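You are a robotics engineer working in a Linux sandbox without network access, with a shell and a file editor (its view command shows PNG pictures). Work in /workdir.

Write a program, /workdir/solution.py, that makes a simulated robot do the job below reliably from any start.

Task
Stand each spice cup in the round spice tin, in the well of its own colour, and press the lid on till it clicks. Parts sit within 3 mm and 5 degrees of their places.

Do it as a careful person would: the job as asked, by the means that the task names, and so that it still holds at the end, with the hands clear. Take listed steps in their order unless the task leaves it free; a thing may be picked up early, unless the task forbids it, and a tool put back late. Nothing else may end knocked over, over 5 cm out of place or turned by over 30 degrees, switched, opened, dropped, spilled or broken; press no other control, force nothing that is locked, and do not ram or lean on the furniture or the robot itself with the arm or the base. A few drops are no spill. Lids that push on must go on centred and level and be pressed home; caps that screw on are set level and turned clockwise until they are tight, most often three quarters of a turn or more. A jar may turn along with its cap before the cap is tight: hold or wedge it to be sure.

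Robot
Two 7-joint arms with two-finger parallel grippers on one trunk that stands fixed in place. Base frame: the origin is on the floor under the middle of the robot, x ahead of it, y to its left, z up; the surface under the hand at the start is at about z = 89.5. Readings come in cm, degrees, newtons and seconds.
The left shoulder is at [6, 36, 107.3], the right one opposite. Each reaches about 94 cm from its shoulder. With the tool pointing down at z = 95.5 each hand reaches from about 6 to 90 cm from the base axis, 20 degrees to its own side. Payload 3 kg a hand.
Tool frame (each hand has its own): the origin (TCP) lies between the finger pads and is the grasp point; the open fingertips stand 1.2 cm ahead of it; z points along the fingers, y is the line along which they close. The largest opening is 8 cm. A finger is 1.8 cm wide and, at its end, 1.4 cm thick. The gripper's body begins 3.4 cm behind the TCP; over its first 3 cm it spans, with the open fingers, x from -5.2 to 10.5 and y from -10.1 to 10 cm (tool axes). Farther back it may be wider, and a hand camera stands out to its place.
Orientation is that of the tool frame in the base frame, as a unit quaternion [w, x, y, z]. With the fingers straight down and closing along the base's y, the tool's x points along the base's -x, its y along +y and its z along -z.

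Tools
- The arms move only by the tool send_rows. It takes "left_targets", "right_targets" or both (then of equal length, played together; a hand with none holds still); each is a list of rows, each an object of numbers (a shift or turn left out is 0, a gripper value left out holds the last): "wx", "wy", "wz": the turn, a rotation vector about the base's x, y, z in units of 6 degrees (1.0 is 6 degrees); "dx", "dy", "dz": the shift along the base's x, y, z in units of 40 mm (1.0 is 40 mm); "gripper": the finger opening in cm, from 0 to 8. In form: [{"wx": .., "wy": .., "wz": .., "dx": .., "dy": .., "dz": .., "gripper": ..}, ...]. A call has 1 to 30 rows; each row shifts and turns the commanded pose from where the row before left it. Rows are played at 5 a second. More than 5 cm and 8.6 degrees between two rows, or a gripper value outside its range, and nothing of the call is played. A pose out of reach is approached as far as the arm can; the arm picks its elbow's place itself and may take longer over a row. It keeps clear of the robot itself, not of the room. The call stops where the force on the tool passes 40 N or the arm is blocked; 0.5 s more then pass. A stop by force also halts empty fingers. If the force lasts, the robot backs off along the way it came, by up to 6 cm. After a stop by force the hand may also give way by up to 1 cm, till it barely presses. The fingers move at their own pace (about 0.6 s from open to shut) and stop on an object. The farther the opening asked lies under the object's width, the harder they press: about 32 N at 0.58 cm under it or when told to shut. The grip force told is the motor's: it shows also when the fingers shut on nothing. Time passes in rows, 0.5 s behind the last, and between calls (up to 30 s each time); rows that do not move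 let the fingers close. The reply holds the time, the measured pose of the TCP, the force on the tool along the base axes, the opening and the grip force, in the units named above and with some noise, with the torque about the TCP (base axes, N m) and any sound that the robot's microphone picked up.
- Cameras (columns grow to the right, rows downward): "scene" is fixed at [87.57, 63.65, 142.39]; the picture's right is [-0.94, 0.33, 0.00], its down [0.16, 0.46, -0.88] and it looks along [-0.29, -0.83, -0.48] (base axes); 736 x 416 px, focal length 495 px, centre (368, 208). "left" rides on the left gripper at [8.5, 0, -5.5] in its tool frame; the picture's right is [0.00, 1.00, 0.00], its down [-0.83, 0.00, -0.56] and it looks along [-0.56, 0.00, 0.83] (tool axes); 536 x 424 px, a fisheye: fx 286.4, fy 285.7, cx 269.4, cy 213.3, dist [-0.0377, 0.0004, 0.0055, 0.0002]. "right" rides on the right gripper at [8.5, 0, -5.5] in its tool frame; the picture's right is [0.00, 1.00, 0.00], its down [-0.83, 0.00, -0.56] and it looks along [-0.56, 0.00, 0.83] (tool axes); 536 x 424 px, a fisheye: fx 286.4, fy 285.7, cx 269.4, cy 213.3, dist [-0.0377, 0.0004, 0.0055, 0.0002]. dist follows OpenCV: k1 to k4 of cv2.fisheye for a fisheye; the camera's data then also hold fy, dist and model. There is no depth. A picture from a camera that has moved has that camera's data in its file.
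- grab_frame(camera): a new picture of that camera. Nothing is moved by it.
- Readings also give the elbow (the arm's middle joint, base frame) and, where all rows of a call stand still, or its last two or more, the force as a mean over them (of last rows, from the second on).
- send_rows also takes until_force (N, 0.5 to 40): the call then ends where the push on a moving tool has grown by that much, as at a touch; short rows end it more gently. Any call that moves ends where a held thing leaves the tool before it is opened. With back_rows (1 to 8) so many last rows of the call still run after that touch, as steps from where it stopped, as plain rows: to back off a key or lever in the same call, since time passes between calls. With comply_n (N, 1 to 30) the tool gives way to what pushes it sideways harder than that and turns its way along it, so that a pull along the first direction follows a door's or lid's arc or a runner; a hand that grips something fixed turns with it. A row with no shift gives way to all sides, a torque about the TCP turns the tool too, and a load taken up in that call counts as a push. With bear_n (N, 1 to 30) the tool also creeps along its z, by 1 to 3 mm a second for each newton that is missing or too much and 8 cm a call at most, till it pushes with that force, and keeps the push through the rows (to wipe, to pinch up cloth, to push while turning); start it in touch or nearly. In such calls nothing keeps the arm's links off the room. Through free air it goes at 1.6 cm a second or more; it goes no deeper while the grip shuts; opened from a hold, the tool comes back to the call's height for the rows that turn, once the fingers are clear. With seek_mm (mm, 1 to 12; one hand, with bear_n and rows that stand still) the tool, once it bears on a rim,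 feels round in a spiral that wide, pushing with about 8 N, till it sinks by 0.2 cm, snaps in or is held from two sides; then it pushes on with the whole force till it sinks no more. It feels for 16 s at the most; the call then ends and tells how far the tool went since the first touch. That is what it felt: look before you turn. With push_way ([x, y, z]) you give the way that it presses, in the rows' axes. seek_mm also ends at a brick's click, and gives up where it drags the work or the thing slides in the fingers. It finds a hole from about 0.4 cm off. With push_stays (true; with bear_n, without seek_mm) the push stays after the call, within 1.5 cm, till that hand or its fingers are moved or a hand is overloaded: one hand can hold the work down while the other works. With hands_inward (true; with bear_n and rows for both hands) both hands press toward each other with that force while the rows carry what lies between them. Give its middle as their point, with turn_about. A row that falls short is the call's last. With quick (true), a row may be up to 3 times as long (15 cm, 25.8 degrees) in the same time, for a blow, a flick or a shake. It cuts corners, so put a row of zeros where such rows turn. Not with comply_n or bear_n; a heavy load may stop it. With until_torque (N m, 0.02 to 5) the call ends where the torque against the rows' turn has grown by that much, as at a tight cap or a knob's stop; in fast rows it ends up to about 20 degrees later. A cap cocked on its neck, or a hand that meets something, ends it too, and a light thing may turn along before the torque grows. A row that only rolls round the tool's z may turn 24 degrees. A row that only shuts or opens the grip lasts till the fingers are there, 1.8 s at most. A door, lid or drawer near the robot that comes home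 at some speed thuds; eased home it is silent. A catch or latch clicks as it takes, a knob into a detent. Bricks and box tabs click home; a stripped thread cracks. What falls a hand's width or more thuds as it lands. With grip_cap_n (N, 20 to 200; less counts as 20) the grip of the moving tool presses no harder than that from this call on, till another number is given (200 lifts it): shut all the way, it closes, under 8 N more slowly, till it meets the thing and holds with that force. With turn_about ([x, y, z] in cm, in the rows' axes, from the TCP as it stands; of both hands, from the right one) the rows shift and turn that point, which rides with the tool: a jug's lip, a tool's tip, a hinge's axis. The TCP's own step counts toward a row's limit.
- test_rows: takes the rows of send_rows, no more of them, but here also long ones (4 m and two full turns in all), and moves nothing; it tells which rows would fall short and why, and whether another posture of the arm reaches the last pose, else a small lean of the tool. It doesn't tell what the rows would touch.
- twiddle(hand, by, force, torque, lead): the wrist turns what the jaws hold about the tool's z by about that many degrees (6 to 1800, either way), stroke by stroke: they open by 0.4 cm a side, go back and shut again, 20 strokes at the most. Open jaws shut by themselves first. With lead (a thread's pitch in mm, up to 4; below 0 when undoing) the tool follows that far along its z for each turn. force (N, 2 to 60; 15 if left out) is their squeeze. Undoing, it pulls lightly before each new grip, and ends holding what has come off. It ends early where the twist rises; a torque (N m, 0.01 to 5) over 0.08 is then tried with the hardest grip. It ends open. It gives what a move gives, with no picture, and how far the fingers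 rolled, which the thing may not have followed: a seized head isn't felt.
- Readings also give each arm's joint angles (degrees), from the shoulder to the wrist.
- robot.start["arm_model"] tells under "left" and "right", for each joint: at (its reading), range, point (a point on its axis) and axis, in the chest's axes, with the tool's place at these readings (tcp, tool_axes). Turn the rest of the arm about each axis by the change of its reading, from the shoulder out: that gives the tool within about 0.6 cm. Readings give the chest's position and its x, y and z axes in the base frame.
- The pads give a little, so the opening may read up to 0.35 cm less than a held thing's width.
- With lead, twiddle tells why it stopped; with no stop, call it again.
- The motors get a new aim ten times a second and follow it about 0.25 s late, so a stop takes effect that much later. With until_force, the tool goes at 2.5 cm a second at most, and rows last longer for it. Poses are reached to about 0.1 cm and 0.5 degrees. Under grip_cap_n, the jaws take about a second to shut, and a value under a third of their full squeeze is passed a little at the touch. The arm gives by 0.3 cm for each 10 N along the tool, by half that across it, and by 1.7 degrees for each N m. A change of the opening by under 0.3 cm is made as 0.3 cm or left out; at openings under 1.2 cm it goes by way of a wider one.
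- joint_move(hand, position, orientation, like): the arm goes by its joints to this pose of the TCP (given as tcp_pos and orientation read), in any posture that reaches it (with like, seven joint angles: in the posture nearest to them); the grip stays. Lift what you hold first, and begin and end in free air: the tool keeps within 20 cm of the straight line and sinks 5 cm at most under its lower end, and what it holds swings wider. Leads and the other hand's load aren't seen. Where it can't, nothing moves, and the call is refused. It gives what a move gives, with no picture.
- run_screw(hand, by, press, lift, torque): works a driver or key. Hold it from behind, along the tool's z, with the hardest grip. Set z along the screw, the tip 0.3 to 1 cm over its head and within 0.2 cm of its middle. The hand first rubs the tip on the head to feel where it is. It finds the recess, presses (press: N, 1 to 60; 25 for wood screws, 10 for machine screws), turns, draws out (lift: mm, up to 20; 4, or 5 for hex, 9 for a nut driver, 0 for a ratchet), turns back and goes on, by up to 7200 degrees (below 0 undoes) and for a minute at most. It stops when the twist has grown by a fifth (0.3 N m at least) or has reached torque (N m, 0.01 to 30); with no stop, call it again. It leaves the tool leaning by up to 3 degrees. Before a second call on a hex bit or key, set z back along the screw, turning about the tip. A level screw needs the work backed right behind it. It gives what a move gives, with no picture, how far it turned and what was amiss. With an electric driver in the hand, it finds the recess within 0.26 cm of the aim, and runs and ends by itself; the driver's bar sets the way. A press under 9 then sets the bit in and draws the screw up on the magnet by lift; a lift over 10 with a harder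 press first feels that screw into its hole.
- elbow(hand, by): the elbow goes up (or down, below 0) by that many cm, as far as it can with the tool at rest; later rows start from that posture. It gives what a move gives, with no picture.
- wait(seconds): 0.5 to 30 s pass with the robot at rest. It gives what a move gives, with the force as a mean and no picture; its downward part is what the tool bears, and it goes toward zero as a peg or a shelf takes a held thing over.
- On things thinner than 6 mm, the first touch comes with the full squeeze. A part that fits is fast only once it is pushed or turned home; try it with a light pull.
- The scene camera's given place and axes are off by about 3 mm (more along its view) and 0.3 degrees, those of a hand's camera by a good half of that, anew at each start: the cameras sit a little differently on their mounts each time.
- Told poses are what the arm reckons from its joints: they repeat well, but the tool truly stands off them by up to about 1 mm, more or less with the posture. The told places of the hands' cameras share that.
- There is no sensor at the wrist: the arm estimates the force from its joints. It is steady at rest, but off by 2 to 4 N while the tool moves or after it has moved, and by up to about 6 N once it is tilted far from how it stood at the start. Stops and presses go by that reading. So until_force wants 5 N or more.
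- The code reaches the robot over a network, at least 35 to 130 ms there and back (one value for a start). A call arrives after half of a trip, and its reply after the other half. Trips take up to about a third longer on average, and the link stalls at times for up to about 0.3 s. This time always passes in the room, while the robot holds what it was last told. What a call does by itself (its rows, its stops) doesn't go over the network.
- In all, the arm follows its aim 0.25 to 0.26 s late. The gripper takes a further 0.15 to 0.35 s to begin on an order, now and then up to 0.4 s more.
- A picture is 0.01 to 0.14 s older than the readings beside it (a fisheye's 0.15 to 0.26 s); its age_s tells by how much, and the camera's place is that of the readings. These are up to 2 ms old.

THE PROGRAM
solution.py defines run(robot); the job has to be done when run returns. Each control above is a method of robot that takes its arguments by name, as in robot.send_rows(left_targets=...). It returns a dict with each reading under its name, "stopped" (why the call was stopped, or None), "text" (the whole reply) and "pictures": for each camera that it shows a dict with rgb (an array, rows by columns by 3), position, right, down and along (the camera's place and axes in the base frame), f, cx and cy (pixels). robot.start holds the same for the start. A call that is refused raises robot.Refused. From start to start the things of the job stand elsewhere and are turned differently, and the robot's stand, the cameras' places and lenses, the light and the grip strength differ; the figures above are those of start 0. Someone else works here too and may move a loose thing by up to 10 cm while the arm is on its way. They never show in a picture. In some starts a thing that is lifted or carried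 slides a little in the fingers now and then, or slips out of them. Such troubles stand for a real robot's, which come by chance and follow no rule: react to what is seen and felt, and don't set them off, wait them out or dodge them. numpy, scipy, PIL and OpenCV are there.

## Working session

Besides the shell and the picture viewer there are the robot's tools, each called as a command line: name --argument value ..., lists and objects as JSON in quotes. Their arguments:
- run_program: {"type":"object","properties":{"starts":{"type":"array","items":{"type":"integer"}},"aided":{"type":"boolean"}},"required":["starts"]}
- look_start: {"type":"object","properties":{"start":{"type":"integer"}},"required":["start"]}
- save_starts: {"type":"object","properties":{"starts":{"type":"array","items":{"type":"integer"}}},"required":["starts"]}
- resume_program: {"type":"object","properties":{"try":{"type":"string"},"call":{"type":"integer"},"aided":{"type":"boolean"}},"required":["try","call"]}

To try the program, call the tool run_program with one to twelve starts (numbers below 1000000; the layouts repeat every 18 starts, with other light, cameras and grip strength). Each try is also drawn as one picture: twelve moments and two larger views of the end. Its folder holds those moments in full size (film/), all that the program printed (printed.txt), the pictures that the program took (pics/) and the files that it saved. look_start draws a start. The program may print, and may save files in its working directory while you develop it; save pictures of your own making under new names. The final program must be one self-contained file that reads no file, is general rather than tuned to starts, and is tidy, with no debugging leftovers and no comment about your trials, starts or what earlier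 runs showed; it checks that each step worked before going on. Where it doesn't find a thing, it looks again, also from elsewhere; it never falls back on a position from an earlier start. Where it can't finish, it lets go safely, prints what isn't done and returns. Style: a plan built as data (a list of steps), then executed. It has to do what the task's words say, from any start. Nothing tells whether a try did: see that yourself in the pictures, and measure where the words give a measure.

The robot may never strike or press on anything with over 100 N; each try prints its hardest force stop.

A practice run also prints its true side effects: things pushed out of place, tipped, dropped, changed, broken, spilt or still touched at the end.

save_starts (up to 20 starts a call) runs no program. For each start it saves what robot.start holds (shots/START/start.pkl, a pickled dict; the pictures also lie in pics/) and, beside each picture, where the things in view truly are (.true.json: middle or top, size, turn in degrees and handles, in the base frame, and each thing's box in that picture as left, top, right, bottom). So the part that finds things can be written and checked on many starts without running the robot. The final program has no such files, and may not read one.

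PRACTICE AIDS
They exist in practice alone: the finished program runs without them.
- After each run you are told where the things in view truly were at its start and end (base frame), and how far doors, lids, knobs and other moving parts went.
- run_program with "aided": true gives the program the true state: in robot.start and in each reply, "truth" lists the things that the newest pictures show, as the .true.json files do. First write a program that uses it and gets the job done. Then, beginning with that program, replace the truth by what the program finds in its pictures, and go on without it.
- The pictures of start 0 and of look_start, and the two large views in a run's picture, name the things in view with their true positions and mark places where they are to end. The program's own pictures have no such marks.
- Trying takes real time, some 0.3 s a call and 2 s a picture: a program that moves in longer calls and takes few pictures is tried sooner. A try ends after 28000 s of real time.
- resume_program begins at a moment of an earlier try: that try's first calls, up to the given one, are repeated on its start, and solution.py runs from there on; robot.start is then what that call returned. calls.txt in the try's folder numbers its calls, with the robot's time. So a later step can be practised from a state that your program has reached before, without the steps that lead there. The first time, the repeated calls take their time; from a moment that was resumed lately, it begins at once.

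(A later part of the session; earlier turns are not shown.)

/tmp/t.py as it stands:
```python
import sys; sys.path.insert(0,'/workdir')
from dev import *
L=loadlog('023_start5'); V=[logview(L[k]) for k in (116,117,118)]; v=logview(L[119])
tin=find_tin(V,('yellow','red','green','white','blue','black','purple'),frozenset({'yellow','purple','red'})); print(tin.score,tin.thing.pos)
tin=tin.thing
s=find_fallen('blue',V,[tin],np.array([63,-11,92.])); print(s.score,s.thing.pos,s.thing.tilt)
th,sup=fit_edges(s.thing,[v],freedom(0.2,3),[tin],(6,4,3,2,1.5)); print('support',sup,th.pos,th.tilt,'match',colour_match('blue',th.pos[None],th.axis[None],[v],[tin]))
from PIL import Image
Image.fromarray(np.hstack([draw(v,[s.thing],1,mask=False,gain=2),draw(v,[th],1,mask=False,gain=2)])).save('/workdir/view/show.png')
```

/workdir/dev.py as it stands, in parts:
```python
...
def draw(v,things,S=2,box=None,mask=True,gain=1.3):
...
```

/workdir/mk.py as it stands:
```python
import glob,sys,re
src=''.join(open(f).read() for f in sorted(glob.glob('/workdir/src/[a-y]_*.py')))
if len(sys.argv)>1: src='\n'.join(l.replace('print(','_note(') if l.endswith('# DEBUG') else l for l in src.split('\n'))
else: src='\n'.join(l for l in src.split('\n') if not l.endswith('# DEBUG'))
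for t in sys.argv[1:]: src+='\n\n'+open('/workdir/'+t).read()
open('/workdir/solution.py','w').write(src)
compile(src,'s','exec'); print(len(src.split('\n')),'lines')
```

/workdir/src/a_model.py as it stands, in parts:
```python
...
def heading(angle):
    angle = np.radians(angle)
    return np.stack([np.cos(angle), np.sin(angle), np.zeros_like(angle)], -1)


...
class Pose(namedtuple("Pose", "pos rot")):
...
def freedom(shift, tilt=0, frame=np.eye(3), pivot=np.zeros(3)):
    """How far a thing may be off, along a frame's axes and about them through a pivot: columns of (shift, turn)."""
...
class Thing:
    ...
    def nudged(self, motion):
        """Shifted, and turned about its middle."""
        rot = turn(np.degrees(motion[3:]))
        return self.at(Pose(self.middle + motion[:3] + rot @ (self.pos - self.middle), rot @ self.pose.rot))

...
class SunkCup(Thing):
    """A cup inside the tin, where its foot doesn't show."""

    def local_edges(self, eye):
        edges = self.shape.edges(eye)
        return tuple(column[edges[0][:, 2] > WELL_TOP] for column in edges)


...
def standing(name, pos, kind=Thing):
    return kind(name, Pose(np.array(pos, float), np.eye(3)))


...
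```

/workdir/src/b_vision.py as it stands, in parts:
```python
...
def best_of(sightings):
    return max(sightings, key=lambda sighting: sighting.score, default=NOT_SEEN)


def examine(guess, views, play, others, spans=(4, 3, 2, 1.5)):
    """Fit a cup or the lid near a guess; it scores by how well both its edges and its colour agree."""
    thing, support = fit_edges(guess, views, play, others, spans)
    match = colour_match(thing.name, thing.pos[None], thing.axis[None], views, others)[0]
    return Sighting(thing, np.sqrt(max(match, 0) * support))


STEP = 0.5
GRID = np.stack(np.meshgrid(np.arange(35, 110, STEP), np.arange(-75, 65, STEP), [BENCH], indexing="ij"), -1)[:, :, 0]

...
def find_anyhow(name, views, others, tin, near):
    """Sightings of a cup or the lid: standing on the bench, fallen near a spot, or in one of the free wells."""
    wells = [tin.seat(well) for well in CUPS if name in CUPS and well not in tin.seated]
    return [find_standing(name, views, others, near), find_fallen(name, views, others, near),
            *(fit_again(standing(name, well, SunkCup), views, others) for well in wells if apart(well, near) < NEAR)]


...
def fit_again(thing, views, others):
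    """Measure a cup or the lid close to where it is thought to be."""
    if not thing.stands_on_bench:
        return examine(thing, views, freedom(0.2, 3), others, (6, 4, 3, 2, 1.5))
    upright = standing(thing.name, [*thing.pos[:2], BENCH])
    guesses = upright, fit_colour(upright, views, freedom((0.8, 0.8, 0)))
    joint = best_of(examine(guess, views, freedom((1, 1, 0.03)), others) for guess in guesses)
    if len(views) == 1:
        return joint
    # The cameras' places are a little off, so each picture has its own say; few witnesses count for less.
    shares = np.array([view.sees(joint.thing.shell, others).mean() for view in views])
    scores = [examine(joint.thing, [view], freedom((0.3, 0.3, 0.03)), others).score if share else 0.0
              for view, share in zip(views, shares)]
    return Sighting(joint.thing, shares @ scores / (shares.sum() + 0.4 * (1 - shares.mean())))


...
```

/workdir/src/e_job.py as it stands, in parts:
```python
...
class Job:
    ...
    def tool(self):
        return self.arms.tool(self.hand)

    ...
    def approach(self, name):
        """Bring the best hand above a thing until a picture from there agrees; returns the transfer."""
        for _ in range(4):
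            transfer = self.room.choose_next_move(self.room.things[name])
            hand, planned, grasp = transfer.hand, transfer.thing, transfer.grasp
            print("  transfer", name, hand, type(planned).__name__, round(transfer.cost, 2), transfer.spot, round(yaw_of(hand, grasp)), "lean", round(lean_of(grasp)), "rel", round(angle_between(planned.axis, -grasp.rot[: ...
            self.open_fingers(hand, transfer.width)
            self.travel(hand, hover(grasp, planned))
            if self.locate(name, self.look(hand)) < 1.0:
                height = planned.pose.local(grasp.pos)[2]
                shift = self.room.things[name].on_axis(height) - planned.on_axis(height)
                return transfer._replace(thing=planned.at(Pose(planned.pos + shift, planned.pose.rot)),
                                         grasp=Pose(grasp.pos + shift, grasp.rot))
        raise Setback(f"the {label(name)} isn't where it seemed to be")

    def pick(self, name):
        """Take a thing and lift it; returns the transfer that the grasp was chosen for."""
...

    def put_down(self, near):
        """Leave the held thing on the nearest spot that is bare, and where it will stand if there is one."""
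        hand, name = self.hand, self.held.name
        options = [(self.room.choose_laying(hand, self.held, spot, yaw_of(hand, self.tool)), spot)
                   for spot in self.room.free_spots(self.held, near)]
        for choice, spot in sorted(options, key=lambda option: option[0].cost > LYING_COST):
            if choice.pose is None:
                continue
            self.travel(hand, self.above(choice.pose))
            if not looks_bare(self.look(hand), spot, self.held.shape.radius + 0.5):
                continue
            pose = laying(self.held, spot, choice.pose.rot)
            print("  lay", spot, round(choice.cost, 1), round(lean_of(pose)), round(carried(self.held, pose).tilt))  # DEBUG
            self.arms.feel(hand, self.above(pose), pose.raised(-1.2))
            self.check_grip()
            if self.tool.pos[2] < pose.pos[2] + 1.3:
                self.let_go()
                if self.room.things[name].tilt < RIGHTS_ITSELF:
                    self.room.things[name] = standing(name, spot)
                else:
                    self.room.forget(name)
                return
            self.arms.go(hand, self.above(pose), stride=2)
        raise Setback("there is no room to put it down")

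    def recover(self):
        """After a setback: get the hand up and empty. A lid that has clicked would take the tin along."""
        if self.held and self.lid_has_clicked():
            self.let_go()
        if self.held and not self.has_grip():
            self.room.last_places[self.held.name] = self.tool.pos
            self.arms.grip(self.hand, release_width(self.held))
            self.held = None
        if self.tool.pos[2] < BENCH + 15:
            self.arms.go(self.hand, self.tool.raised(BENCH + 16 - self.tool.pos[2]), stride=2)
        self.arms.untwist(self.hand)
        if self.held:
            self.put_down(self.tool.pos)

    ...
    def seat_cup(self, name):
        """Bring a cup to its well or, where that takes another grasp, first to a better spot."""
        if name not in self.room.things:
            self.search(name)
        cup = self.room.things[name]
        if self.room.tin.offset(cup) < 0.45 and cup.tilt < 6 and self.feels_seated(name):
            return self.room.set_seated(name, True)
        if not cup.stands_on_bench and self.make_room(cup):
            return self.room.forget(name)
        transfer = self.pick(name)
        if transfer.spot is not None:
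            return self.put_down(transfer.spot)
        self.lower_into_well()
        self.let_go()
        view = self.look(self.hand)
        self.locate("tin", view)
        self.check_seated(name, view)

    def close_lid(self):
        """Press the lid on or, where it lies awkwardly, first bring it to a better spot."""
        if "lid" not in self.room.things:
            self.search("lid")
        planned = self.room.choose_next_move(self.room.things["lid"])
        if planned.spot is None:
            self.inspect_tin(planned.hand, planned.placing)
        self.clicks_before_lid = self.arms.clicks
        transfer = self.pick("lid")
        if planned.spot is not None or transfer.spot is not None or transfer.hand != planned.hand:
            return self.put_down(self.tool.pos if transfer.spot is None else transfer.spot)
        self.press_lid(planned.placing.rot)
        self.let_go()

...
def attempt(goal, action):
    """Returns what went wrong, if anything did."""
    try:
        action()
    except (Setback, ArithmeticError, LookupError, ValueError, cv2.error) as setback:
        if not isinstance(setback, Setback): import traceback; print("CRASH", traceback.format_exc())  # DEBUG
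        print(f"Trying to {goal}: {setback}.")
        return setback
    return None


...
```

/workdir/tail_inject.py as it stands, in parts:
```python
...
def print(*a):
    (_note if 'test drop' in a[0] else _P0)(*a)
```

View /workdir/view/show.png

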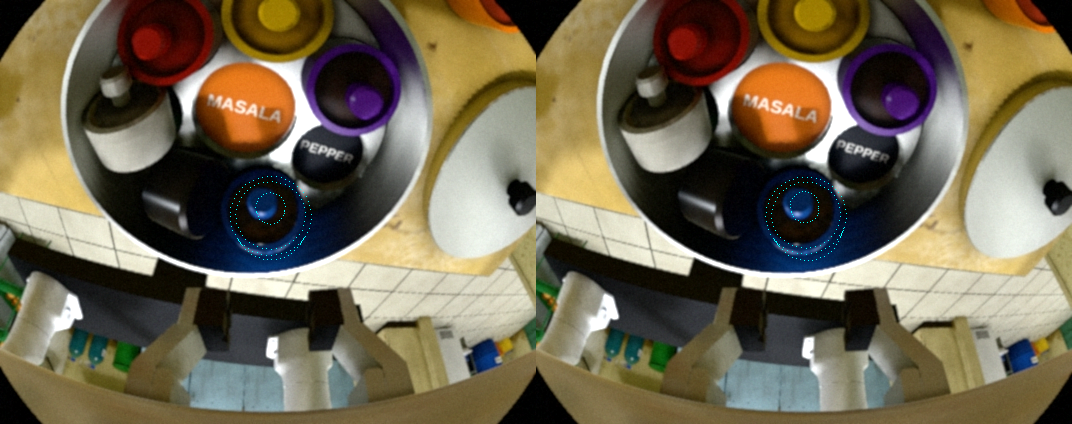

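```bash
cd /workdir; python - <<'E'
def sub(f,a,b):
    s=open(f).read(); assert s.count(a)==1,(f,a,s.count(a)); open(f,'w').write(s.replace(a,b))
sub('src/b_vision.py','''        return examine(thing, views, freedom(0.2, 3), others, (6, 4, 3, 2, 1.5))
''','''        guesses = [thing.nudged(np.r_[shift, 0, 0, 0]) for shift in 0.45 * heading(np.arange(0, 360, 60))]
        fits = [examine(guess, views, freedom(0.2, 3), others, (6, 4, 3, 2, 1.5)) for guess in (thing, *guesses)]
        return best_of(fits) if best_of(fits).score > fits[0].score + 0.05 else fits[0]
''')
sub('src/a_model.py','''    """A cup inside the tin, where its foot doesn't show."""

''','''    """A cup inside the tin, where its foot doesn't show."""
    stands_on_bench = False

''')
f='src/e_job.py'
sub(f,'''    def put_down(self, near):
        """Leave the held thing on the nearest spot that is bare, and where it will stand if there is one."""
        hand, name = self.hand, self.held.name
''','''    def put_down(self, near=None):
        """Leave the held thing on the nearest spot that is bare, and where it will stand if there is one."""
        hand, name, near = self.hand, self.held.name, self.tool.pos if near is None else near
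''')
sub(f,'self.put_down(self.tool.pos)','self.put_down()')
sub(f,'self.put_down(self.tool.pos if transfer.spot is None else transfer.spot)','self.put_down(transfer.spot)')
sub(f,'''                                         grasp=Pose(grasp.pos + shift, grasp.rot))
''','''                                         grasp=Pose(grasp.pos + shift, grasp.rot))
            if not planned.stands_on_bench:
                self.room.shunned.append(grasp)    # it may show better from another side
''')
sub(f,'''    except (Setback, ArithmeticError, LookupError, ValueError, cv2.error) as setback:
''','''    except Exception as setback:                   # whatever it is, the hand has to be got clear
''')
E
cat >> /tmp/t.py <<'E'
r=fit_again(s.thing,[v],[tin]); print('again',r.score,r.thing.pos,r.thing.tilt)
Image.fromarray(draw(v,[r.thing],2,box=(180,130,360,290),mask=False,gain=2)).save('/workdir/view/show.png')
E
OMP_NUM_THREADS=1 python /tmp/t.py; grep -n "stands_on_bench" src/*.py | cut -c1-150
```

```text
0.6713563067921536 [ 67.88 -10.33  89.57]
0.6525983019106857 [ 61.04 -13.07  91.75] 55.01512252875562
support 0.3219376777504714 [ 60.9  -13.16  91.7 ] 57.283257171159356 match [0.46]
again 0.5447292546363578 [ 61.43 -12.46  91.83] 54.29784778091962
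src/a_model.py:248:    def stands_on_bench(self):
src/a_model.py:289:    stands_on_bench = False
src/b_vision.py:267:                       if other.name not in CUPS and other.stands_on_bench], 0)
src/b_vision.py:339:    if not thing.stands_on_bench:
src/d_room.py:120:        if self.clutter and thing.stands_on_bench and self.clutter.rules_out(thing.middle):
src/d_room.py:126:            return 0.3 if self.clutter and not thing.stands_on_bench and self.clutter.rules_out(thing.middle) else 0
src/d_room.py:246:        transfer = self.choose_relay(thing) if thing.stands_on_bench else NO_TRANSFER
src/e_job.py:123:                unsure = sighting.score > 0.35 and not (sighting.is_sure and thing.stands_on_bench)
src/e_job.py:160:            if not planned.stands_on_bench:
src/e_job.py:169:        if not thing.stands_on_bench:
src/e_job.py:172:        if np.linalg.norm(self.tool.pos - grasp.pos) > (0.4 if thing.stands_on_bench else 0.9):
src/e_job.py:363:        if not cup.stands_on_bench and self.make_room(cup):
```

```bash
cd /workdir; python - <<'E'
def sub(f,a,b):
    s=open(f).read(); assert s.count(a)==1,(f,a,s.count(a)); open(f,'w').write(s.replace(a,b))
f='src/b_vision.py'
sub(f,'''        guesses = [thing.nudged(np.r_[shift, 0, 0, 0]) for shift in 0.45 * heading(np.arange(0, 360, 60))]
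        fits = [examine(guess, views, freedom(0.2, 3), others, (6, 4, 3, 2, 1.5)) for guess in (thing, *guesses)]
        return best_of(fits) if best_of(fits).score > fits[0].score + 0.05 else fits[0]
''','''        there = fit_freely(thing, views, others)
        beside = best_of(fit_freely(thing.nudged(np.r_[shift, 0, 0, 0]), views, others)
                         for shift in 0.45 * heading(np.arange(0, 360, 60)))
        return beside if beside.score > there.score + 0.05 else there
''')
sub(f,'*(fit_again(standing(name, well, SunkCup), views, others) for well','*(fit_freely(standing(name, well, SunkCup), views, others) for well')
sub(f,'''STEP = 0.5
''','''def fit_freely(guess, views, others):
    """For a thing that doesn't stand on the bench: neither its height nor its tilt is taken for granted."""
    return examine(guess, views, freedom(0.2, 3), others, (6, 4, 3, 2, 1.5))


STEP = 0.5
''')
E
cat t_cases.py | head -40; grep -E "find black|anyhow" runs/023_start12/trace.txt | sed 's/array//g' | cut -c1-80 | head -20
```

```text
from dev import *
import sys
from multiprocessing import Pool
RING=('yellow','red','green','white','blue','black','purple')
C=pickle.load(open('cases.pkl','rb'))
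def setup(c):
    views=[logview(e) for e in c['entries']]; T=c['truth']; name=c['name']
    tin=Tin('tin',Pose(np.array([*T['tin']['centre'][:2],BENCH]),turn((T['tin']['yaw']+90)*UP)),RING)
    seated=frozenset(n for n in CUPS if n!=name and (n in c['seated'] or n in T and np.linalg.norm(np.array(T[n]['centre'])-tin.seat(n)-2.45*UP)<0.4))
    tin=replace(tin,seated=seated)
    others=[standing(n,[*T[n]['centre'][:2],BENCH]) for n in CUPS+('lid',) if n!=name and n in T and T[n]['tilt']==0 and T[n]['foot_top_z'][0]<89.6]
    if name!='lid': 
        t2=fit_tin(tin,views,others)
        if t2.score>0.5: tin=t2.thing
    return views,tin,[tin]+others
def one(i):
    c=C[i]; t=c['truth'].get(c['name'])
    if not t: return f'{i} no truth',None,None
    views,tin,others=setup(c); t0=time.time()
    spot=np.array([*views[1].tool.pos[:2],BENCH])
    s=best_of(find_anyhow(c['name'],views,others,tin,spot))
    if s.thing is None: return f'{i} none',None,None
    err=np.linalg.norm((s.thing.middle-t['centre'])*[1,1,.4])
    ims=[]
    for v in views:
        u=v.project(np.array(t['centre'])).astype(int); h=55; x0,y0=np.clip(u-h,0,[536-2*h,424-2*h]); ims.append(draw(v,[s.thing],2,(x0,y0,x0+2*h,y0+2*h)))
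    cv2.putText(ims[0],str(i),(5,22),0,.7,(255,255,0),2)
    return f"{i:2d} {c['name']:7s} score {s.score:.2f} err {err:.2f} tilt {s.thing.tilt:.0f}/{t['tilt']} {time.time()-t0:.1f}s {'' if err<0.5 and abs(s.thing.tilt-t['tilt'])<15 and s.score>=SURE else '<<<<'}",ims,s.thing
if __name__=='__main__':
    ids=list(map(int,sys.argv[1:])) or range(len(C))
    cv2.setNumThreads(1)
    with Pool(2) as p: R=p.map(one,ids)
    for r in R: print(r[0])
    pickle.dump({i:(r[2].pos,r[2].pose.rot) for i,r in zip(ids,R) if r[2]},open('case_fits.pkl','wb'))
    bad=[im for r in R if r[1] and ('<<' in r[0] or len(sys.argv)>1) for im in r[1]]
    if bad: grid(bad[:36],6,'view/show.png',1)
  find black 0.76 (([72.13,  5.56, 89.41]), 0)
  find black 0.8 (([72.33,  5.62, 89.47]), 0)
  anyhow 0.53 (([71.84, -4.87, 91.91]), 107)
  find black 0.53 (([70.49, -6.8 , 92.61]), 107)
  anyhow 0.61 (([71.26, -5.47, 93.14]), 1)
  find black 0.61 (([71.29, -5.52, 90.69]), 1)
  find black 0.72 (([71.06, -5.21, 90.83]), 1)
  find black 0.78 (([72.26,  5.97, 89.47]), 0)
  anyhow 0.66 (([ 70.61, -10.73,  92.22]), 1)
  find black 0.66 (([ 70.6 , -10.79,  89.77]), 1)
  find black 0.75 (([ 70.59, -10.65,  89.87]), 1)
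  find black 0.73 (([ 60.98, -20.05,  89.48]), 0)
  anyhow 0.87 (([63.99,  4.86, 91.88]), 0)
  anyhow 0.76 (([65.87, -8.09, 92.26]), 3)
  anyhow 0.77 (([ 69.3 , -25.62,  94.38]), 19)
  anyhow 0.81 (([ 69.2 , -25.65,  94.39]), 19)
```

```bash
cd /workdir; python mk.py; awk 'length>120{print NR": "length}' solution.py; python mk.py tail_log.py tail_inject.py
```

```text
1708 lines
1798 lines
```

run_program --starts '[9,5,3,16]' --aided true

```text
start 9: the program ran to its end; ended at 826 s after 355 calls; force stops 0; side effects: none; picture: runs/024_start9/film.png
truly, at the start (base frame, cm): spice tin middle [76.0, -10.5, 92.3], turned -90.0 degrees; turmeric cup middle [62.0, -2.8, 91.9], turned -20.0 degrees; chilli cup middle [78.5, 16.1, 91.9], turned 142.0 degrees; elachi cup middle [75.5, 24.5, 91.9], turned -179.0 degrees; salt cup middle [67.3, 25.9, 91.9], turned -144.0 degrees; jeera cup middle [66.7, 5.8, 91.9], turned -53.0 degrees; pepper cup middle [86.7, 4.9, 91.9], turned -167.0 degrees; cloves cup middle [76.4, 7.7, 91.9], turned -106.0 degrees; masala cup middle [86.2, 30.4, 91.9], turned -48.0 degrees; spice tin lid middle [73.8, -31.6, 91.5], turned 79.0 degrees
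truly, at the end (base frame, cm): spice tin middle [76.0, -10.5, 92.3], turned -90.0 degrees; turmeric cup middle [81.9, -10.6, 92.3], turned -60.0 degrees; chilli cup middle [79.6, -5.9, 92.3], turned 178.0 degrees; cloves cup middle [79.7, -15.0, 92.3], turned 157.0 degrees; masala cup middle [76.0, -10.4, 92.3], turned -74.0 degrees; spice tin lid middle [76.0, -10.5, 95.9], turned 79.0 degrees
truly, parts that move: third bench drawer slides from 0 (shut) to 390 (open) mm: 0 at the start, 0 to 0 on the way, 0 at the end; dial turns from 0 (shut) to 355 (open) degrees: 0 at the start, 0 to 0 on the way, 0 at the end; filter tap turns from 0 (shut) to 50 (open) degrees: -0 at the start, -0 to -0 on the way, -0 at the end; fourth bench drawer slides from 0 (shut) to 390 (open) mm: 0 at the start, 0 to 0 on the way, 0 at the end; kitchen scale tare button slides from 0 (shut) to 2 (open) mm: -0 at the start, -0 to -0 on the way, -0 at the end; roti press lid turns from 0 (shut) to 100 (open) degrees: 100 at the start, 100 to 100 on the way, 100 at the end
Trying to stand the black cup in its well: the fingers don't hold the black cup.
Trying to stand the black cup in its well: the fingers don't hold the black cup.

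start 5: the program ran to its end; ended at 1109 s after 455 calls; force stops 0; side effects: none; picture: runs/024_start5/film.png
truly, at the start (base frame, cm): spice tin middle [67.6, -10.0, 92.3], turned -93.0 degrees; turmeric cup middle [63.5, 19.1, 91.9], turned -90.0 degrees; chilli cup middle [59.5, 10.4, 91.9], turned 42.0 degrees; elachi cup middle [73.5, 16.9, 91.9], turned -7.0 degrees; salt cup middle [78.9, 29.8, 91.9], turned 86.0 degrees; jeera cup middle [61.5, 3.3, 91.9], turned -91.0 degrees; pepper cup middle [69.3, 30.4, 91.9], turned 117.0 degrees; cloves cup middle [82.5, -1.6, 91.9], turned 70.0 degrees; masala cup middle [80.5, 8.8, 91.9], turned 159.0 degrees; spice tin lid middle [69.0, -32.7, 91.5], turned -174.0 degrees
truly, at the end (base frame, cm): spice tin middle [67.7, -10.1, 92.3], turned -93.0 degrees; spice tin lid middle [67.7, -10.1, 95.9], turned -154.0 degrees
truly, parts that move: third bench drawer slides from 0 (shut) to 390 (open) mm: 0 at the start, 0 to 0 on the way, 0 at the end; roti press lid turns from 0 (shut) to 100 (open) degrees: 100 at the start, 100 to 100 on the way, 100 at the end; dial turns from 0 (shut) to 355 (open) degrees: 0 at the start, 0 to 0 on the way, 0 at the end; fourth bench drawer slides from 0 (shut) to 390 (open) mm: 0 at the start, 0 to 0 on the way, 0 at the end; filter tap turns from 0 (shut) to 50 (open) degrees: -0 at the start, -0 to -0 on the way, -0 at the end; kitchen scale tare button slides from 0 (shut) to 2 (open) mm: -0 at the start, -0 to -0 on the way, -0 at the end
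Trying to stand the green cup in its well: the cup doesn't come to rest above its well.

start 3: the program ran to its end; ended at 976 s after 409 calls; force stops 0; side effects: none; picture: runs/024_start3/film.png
truly, at the start (base frame, cm): spice tin middle [66.0, -15.5, 92.3], turned -90.0 degrees; turmeric cup middle [56.5, 21.6, 91.9], turned -162.0 degrees; chilli cup middle [64.1, 6.5, 91.9], turned 168.0 degrees; elachi cup middle [56.8, 8.6, 91.9], turned -104.0 degrees; salt cup middle [53.5, -13.1, 91.9], turned -85.0 degrees; jeera cup middle [70.9, 22.9, 91.9], turned -50.0 degrees; pepper cup middle [54.1, -0.6, 91.9], turned -5.0 degrees; cloves cup middle [66.2, -2.5, 91.9], turned 84.0 degrees; masala cup middle [75.7, 4.8, 91.9], turned -90.0 degrees; spice tin lid middle [69.5, -37.1, 91.5], turned 2.0 degrees; dial middle [85.0, -44.0, 94.3], turned to 0.0 degrees (shut 0.0, open 355.0); cup of amasi starter middle [85.0, 8.0, 92.8], turned -90.0 degrees; filter tap middle [101.1, -30.0, 108.7], turned to -0.0 degrees (shut 0.0, open 50.0); kitchen timer middle [85.0, -44.0, 91.2], turned -90.0 degrees; water jug middle [90.0, -9.3, 97.0], turned 90.0 degrees; third bench drawer middle [72.9, 21.2, 76.2], slid to 0.0 (shut 0.0, open 39.0)
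truly, at the end (base frame, cm): spice tin middle [66.0, -15.3, 92.3], turned -89.0 degrees; turmeric cup middle [71.9, -15.3, 92.3], turned 158.0 degrees; chilli cup middle [69.6, -10.7, 92.3], turned 166.0 degrees; elachi cup middle [64.6, -9.6, 92.3], turned -103.0 degrees; salt cup middle [60.7, -12.8, 92.3], turned -71.0 degrees; jeera cup middle [60.7, -17.9, 92.3], turned -21.0 degrees; pepper cup middle [64.7, -21.1, 92.3], turned -74.0 degrees; cloves cup middle [69.7, -19.9, 92.3], turned 165.0 degrees; masala cup middle [66.0, -15.3, 92.3], turned -165.0 degrees; spice tin lid middle [66.0, -15.3, 95.9], turned -17.0 degrees; dial middle [85.0, -44.0, 94.3], turned to 0.0 degrees (shut 0.0, open 355.0)
truly, parts that move: dial turns from 0 (shut) to 355 (open) degrees: 0 at the start, 0 to 0 on the way, 0 at the end; filter tap turns from 0 (shut) to 50 (open) degrees: -0 at the start, -0 to -0 on the way, -0 at the end; third bench drawer slides from 0 (shut) to 390 (open) mm: 0 at the start, 0 to 0 on the way, 0 at the end; roti press lid turns from 0 (shut) to 100 (open) degrees: 100 at the start, 100 to 100 on the way, 100 at the end; fourth bench drawer slides from 0 (shut) to 390 (open) mm: 0 at the start, 0 to 0 on the way, 0 at the end
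Trying to stand the black cup in its well: stopped in row 7 (right hand): the held thing left the tool.
Trying to stand the orange cup in its well: stopped in row 8 (right hand): the held thing left the tool.
Trying to stand the blue cup in its well: stopped in row 7 (left hand): the held thing left the tool.

start 16: the program ran to its end; ended at 1039 s after 412 calls; force stops 0; side effects: none; picture: runs/024_start16/film.png
truly, at the start (base frame, cm): spice tin middle [66.0, -15.5, 92.3], turned -90.0 degrees; turmeric cup middle [54.9, 21.7, 91.9], turned 130.0 degrees; chilli cup middle [78.7, -2.2, 91.9], turned -91.0 degrees; elachi cup middle [84.8, 16.1, 91.9], turned 50.0 degrees; salt cup middle [63.2, 5.7, 91.9], turned 120.0 degrees; jeera cup middle [64.1, 21.4, 91.9], turned -104.0 degrees; pepper cup middle [74.5, 6.0, 91.9], turned 66.0 degrees; cloves cup middle [60.5, -2.6, 91.9], turned 5.0 degrees; masala cup middle [74.0, 20.9, 91.9], turned -172.0 degrees; spice tin lid middle [68.7, -36.1, 91.5], turned 176.0 degrees; dial middle [85.0, -44.0, 94.3], turned to 0.0 degrees (shut 0.0, open 355.0)
truly, at the end (base frame, cm): spice tin middle [66.0, -15.5, 92.3], turned -90.0 degrees; turmeric cup middle [72.0, -15.5, 92.3], turned 90.0 degrees; chilli cup middle [69.7, -11.0, 92.3], turned -41.0 degrees; elachi cup middle [64.7, -9.9, 92.3], turned 20.0 degrees; salt cup middle [60.8, -12.9, 92.3], turned 131.0 degrees; jeera cup middle [60.8, -18.1, 92.3], turned -55.0 degrees; pepper cup middle [64.8, -21.2, 92.3], turned 171.0 degrees; cloves cup middle [69.8, -20.1, 92.3], turned 85.0 degrees; masala cup middle [66.0, -15.5, 92.3], turned -172.0 degrees; spice tin lid middle [66.0, -15.5, 95.9], turned 159.0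 degrees; dial middle [85.0, -44.0, 94.3], turned to 0.0 degrees (shut 0.0, open 355.0)
truly, parts that move: dial turns from 0 (shut) to 355 (open) degrees: 0 at the start, 0 to 0 on the way, 0 at the end; roti press lid turns from 0 (shut) to 100 (open) degrees: 100 at the start, 100 to 100 on the way, 100 at the end; third bench drawer slides from 0 (shut) to 390 (open) mm: 0 at the start, 0 to 0 on the way, 0 at the end; fourth bench drawer slides from 0 (shut) to 390 (open) mm: 0 at the start, 0 to 0 on the way, 0 at the end; filter tap turns from 0 (shut) to 50 (open) degrees: -0 at the start, -0 to -0 on the way, -0 at the end; kitchen scale tare button slides from 0 (shut) to 2 (open) mm: -0 at the start, -0 to -0 on the way, -0 at the end
Trying to stand the black cup in its well: the fingers don't hold the black cup.
```

```bash
cd /workdir/runs; f(){ grep -n -E "INJECT|  find|Trying|Done|transfer|CRASH|  lay|probe|left the tool|held" $1/trace.txt | sed 's/array//g' | sed -E 's/\["stopped.*/STOP/; s/ F \[.*left the tool.*/ SLIP/' | cut -c1-120; }; f 024_start5 | grep -B20 "come to rest"; echo; f 024_start9 | grep -v -E "find tin|held " | grep -B5 -A4 "don't hold"; echo;  f 024_start16 | grep -v -E "find tin|held " | grep -B5 -A4 "don't hold"; grep -c CRASH 024_*/trace.txt; for r in 024_start5 024_start9; do grep -E "pic |seated\? yellow" $r/trace.txt | grep -B1 "seated? yellow" | tail -2; done
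```

```text
226:  find green 0.93 (([73.44, 17.09, 89.51]), 0)
231:  held 0.92 [ 0.13 -0.02 -0.15] [ 0.3  -0.24 57.3 ]
234:  held 0.86 [ 0.24  0.02 -0.23] [-0.22 -1.02 57.29]
235:  find tin 0.32 (([ 67.72, -11.08,  89.09]), 0)
243:  find tin 0.75 (([ 67.8 , -10.25,  89.5 ]), 0)
247:  held 0.86 [ 0.24 -0.03 -0.21] [-0.12 -1.28 57.29]
248:  find tin 0.32 (([ 67.7 , -10.98,  89.26]), 0)
256:  find tin 0.78 (([ 67.78, -10.27,  89.5 ]), 0)
260:  held 0.92 [ 0.24 -0.02 -0.21] [ 0.08 -1.14 57.29]
261:  find tin 0.33 (([ 67.69, -11.04,  89.13]), 0)
269:  find tin 0.76 (([ 67.8 , -10.24,  89.5 ]), 0)
273:  held 0.87 [ 0.21 -0.03 -0.24] [ 0.28 -1.23 57.29]
274:  find tin 0.34 (([ 67.68, -10.96,  89.13]), 0)
282:  find tin 0.76 (([ 67.79, -10.25,  89.49]), 0)
286:  held 0.89 [ 0.23 -0.02 -0.23] [ 0.02 -1.45 57.28]
287:  find tin 0.33 (([ 67.66, -10.96,  89.1 ]), 0)
295:  find tin 0.76 (([ 67.81, -10.25,  89.5 ]), 0)
299:  held 0.91 [ 0.23 -0.02 -0.22] [-0.01 -1.4  57.28]
300:  find tin 0.32 (([ 67.69, -11.04,  89.17]), 0)
308:  find tin 0.74 (([ 67.78, -10.27,  89.51]), 0)
309:Trying to stand the green cup in its well: the cup doesn't come to rest above its well.

98:  transfer purple right Thing 1.62 None 40 lean 0 rel 0 gap [1.92] 3.5
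102:  find purple 0.82 (([ 63.78, -19.09,  89.45]), 0)
121:Done: stand the purple cup in its well.
122:  transfer black left Thing 2.06 [76.   5.  89.5] -20 lean 26 rel 26 gap [0.54] 3.5
127:  find black 0.85 (([86.6 ,  5.21, 89.51]), 0)
130:Trying to stand the black cup in its well: the fingers don't hold the black cup.
141:  find black 0.79 (([77.78,  8.12, 89.55]), 0)
142:  transfer black right Thing 2.84 None 40 lean 18 rel 18 gap [1.12] 3.5
147:  find black 0.66 (([77.96,  7.93, 89.46]), 0)
153:  INJECT black 5.7
157:Trying to stand the black cup in its well: test drop.
167:  find black 0.6 (([ 75.41, -12.62,  92.  ]), 96)
168:  transfer black right PinchedCup 4.98 [ 60.48 -16.1   91.76] -20 lean 6 rel 90 gap [0.77] 4.5
172:  find black 0.49 (([ 75.23, -12.62,  92.  ]), 91)
175:Trying to stand the black cup in its well: the fingers don't hold the black cup.
186:  find black 0.61 (([ 76.27, -10.03,  89.6 ]), 2)
187:  transfer black right Thing 0.29 [ 60.4  -15.88  92.05] 22 lean 2 rel 0 gap [0.96] 2.8
191:  find black 0.63 (([76.49, -9.88, 89.43]), 1)
200:  lay [ 64.  -19.   89.5] 0.0 0 2

72:  transfer white left Thing 0.69 None -50 lean 0 rel 0 gap [2.86] 3.5
77:  find white 0.92 (([62.89,  5.83, 89.48]), 0)
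96:Done: stand the white cup in its well.
97:  transfer black right Thing 1.34 None 50 lean 10 rel 10 gap [1.91] 3.5
102:  find black 0.84 (([74.42,  5.94, 89.5 ]), 0)
105:Trying to stand the black cup in its well: the fingers don't hold the black cup.
116:  find black 0.79 (([74.25, 14.09, 89.52]), 1)
117:  transfer black right Thing 2.95 None 30 lean 18 rel 18 gap [1.02] 3.5
121:  find black 0.78 (([74.36, 14.02, 89.49]), 0)
127:  INJECT black 5.2
024_start16/trace.txt:0
024_start3/trace.txt:0
024_start5/trace.txt:0
024_start9/trace.txt:0
   [432] pic 125 left
  seated? yellow 0.87 [-0.04 -0.06  0.06] 1.0
   [329] pic 91 right
  seated? yellow 0.9 [ 0.03 -0.09  0.01] 0.3
```

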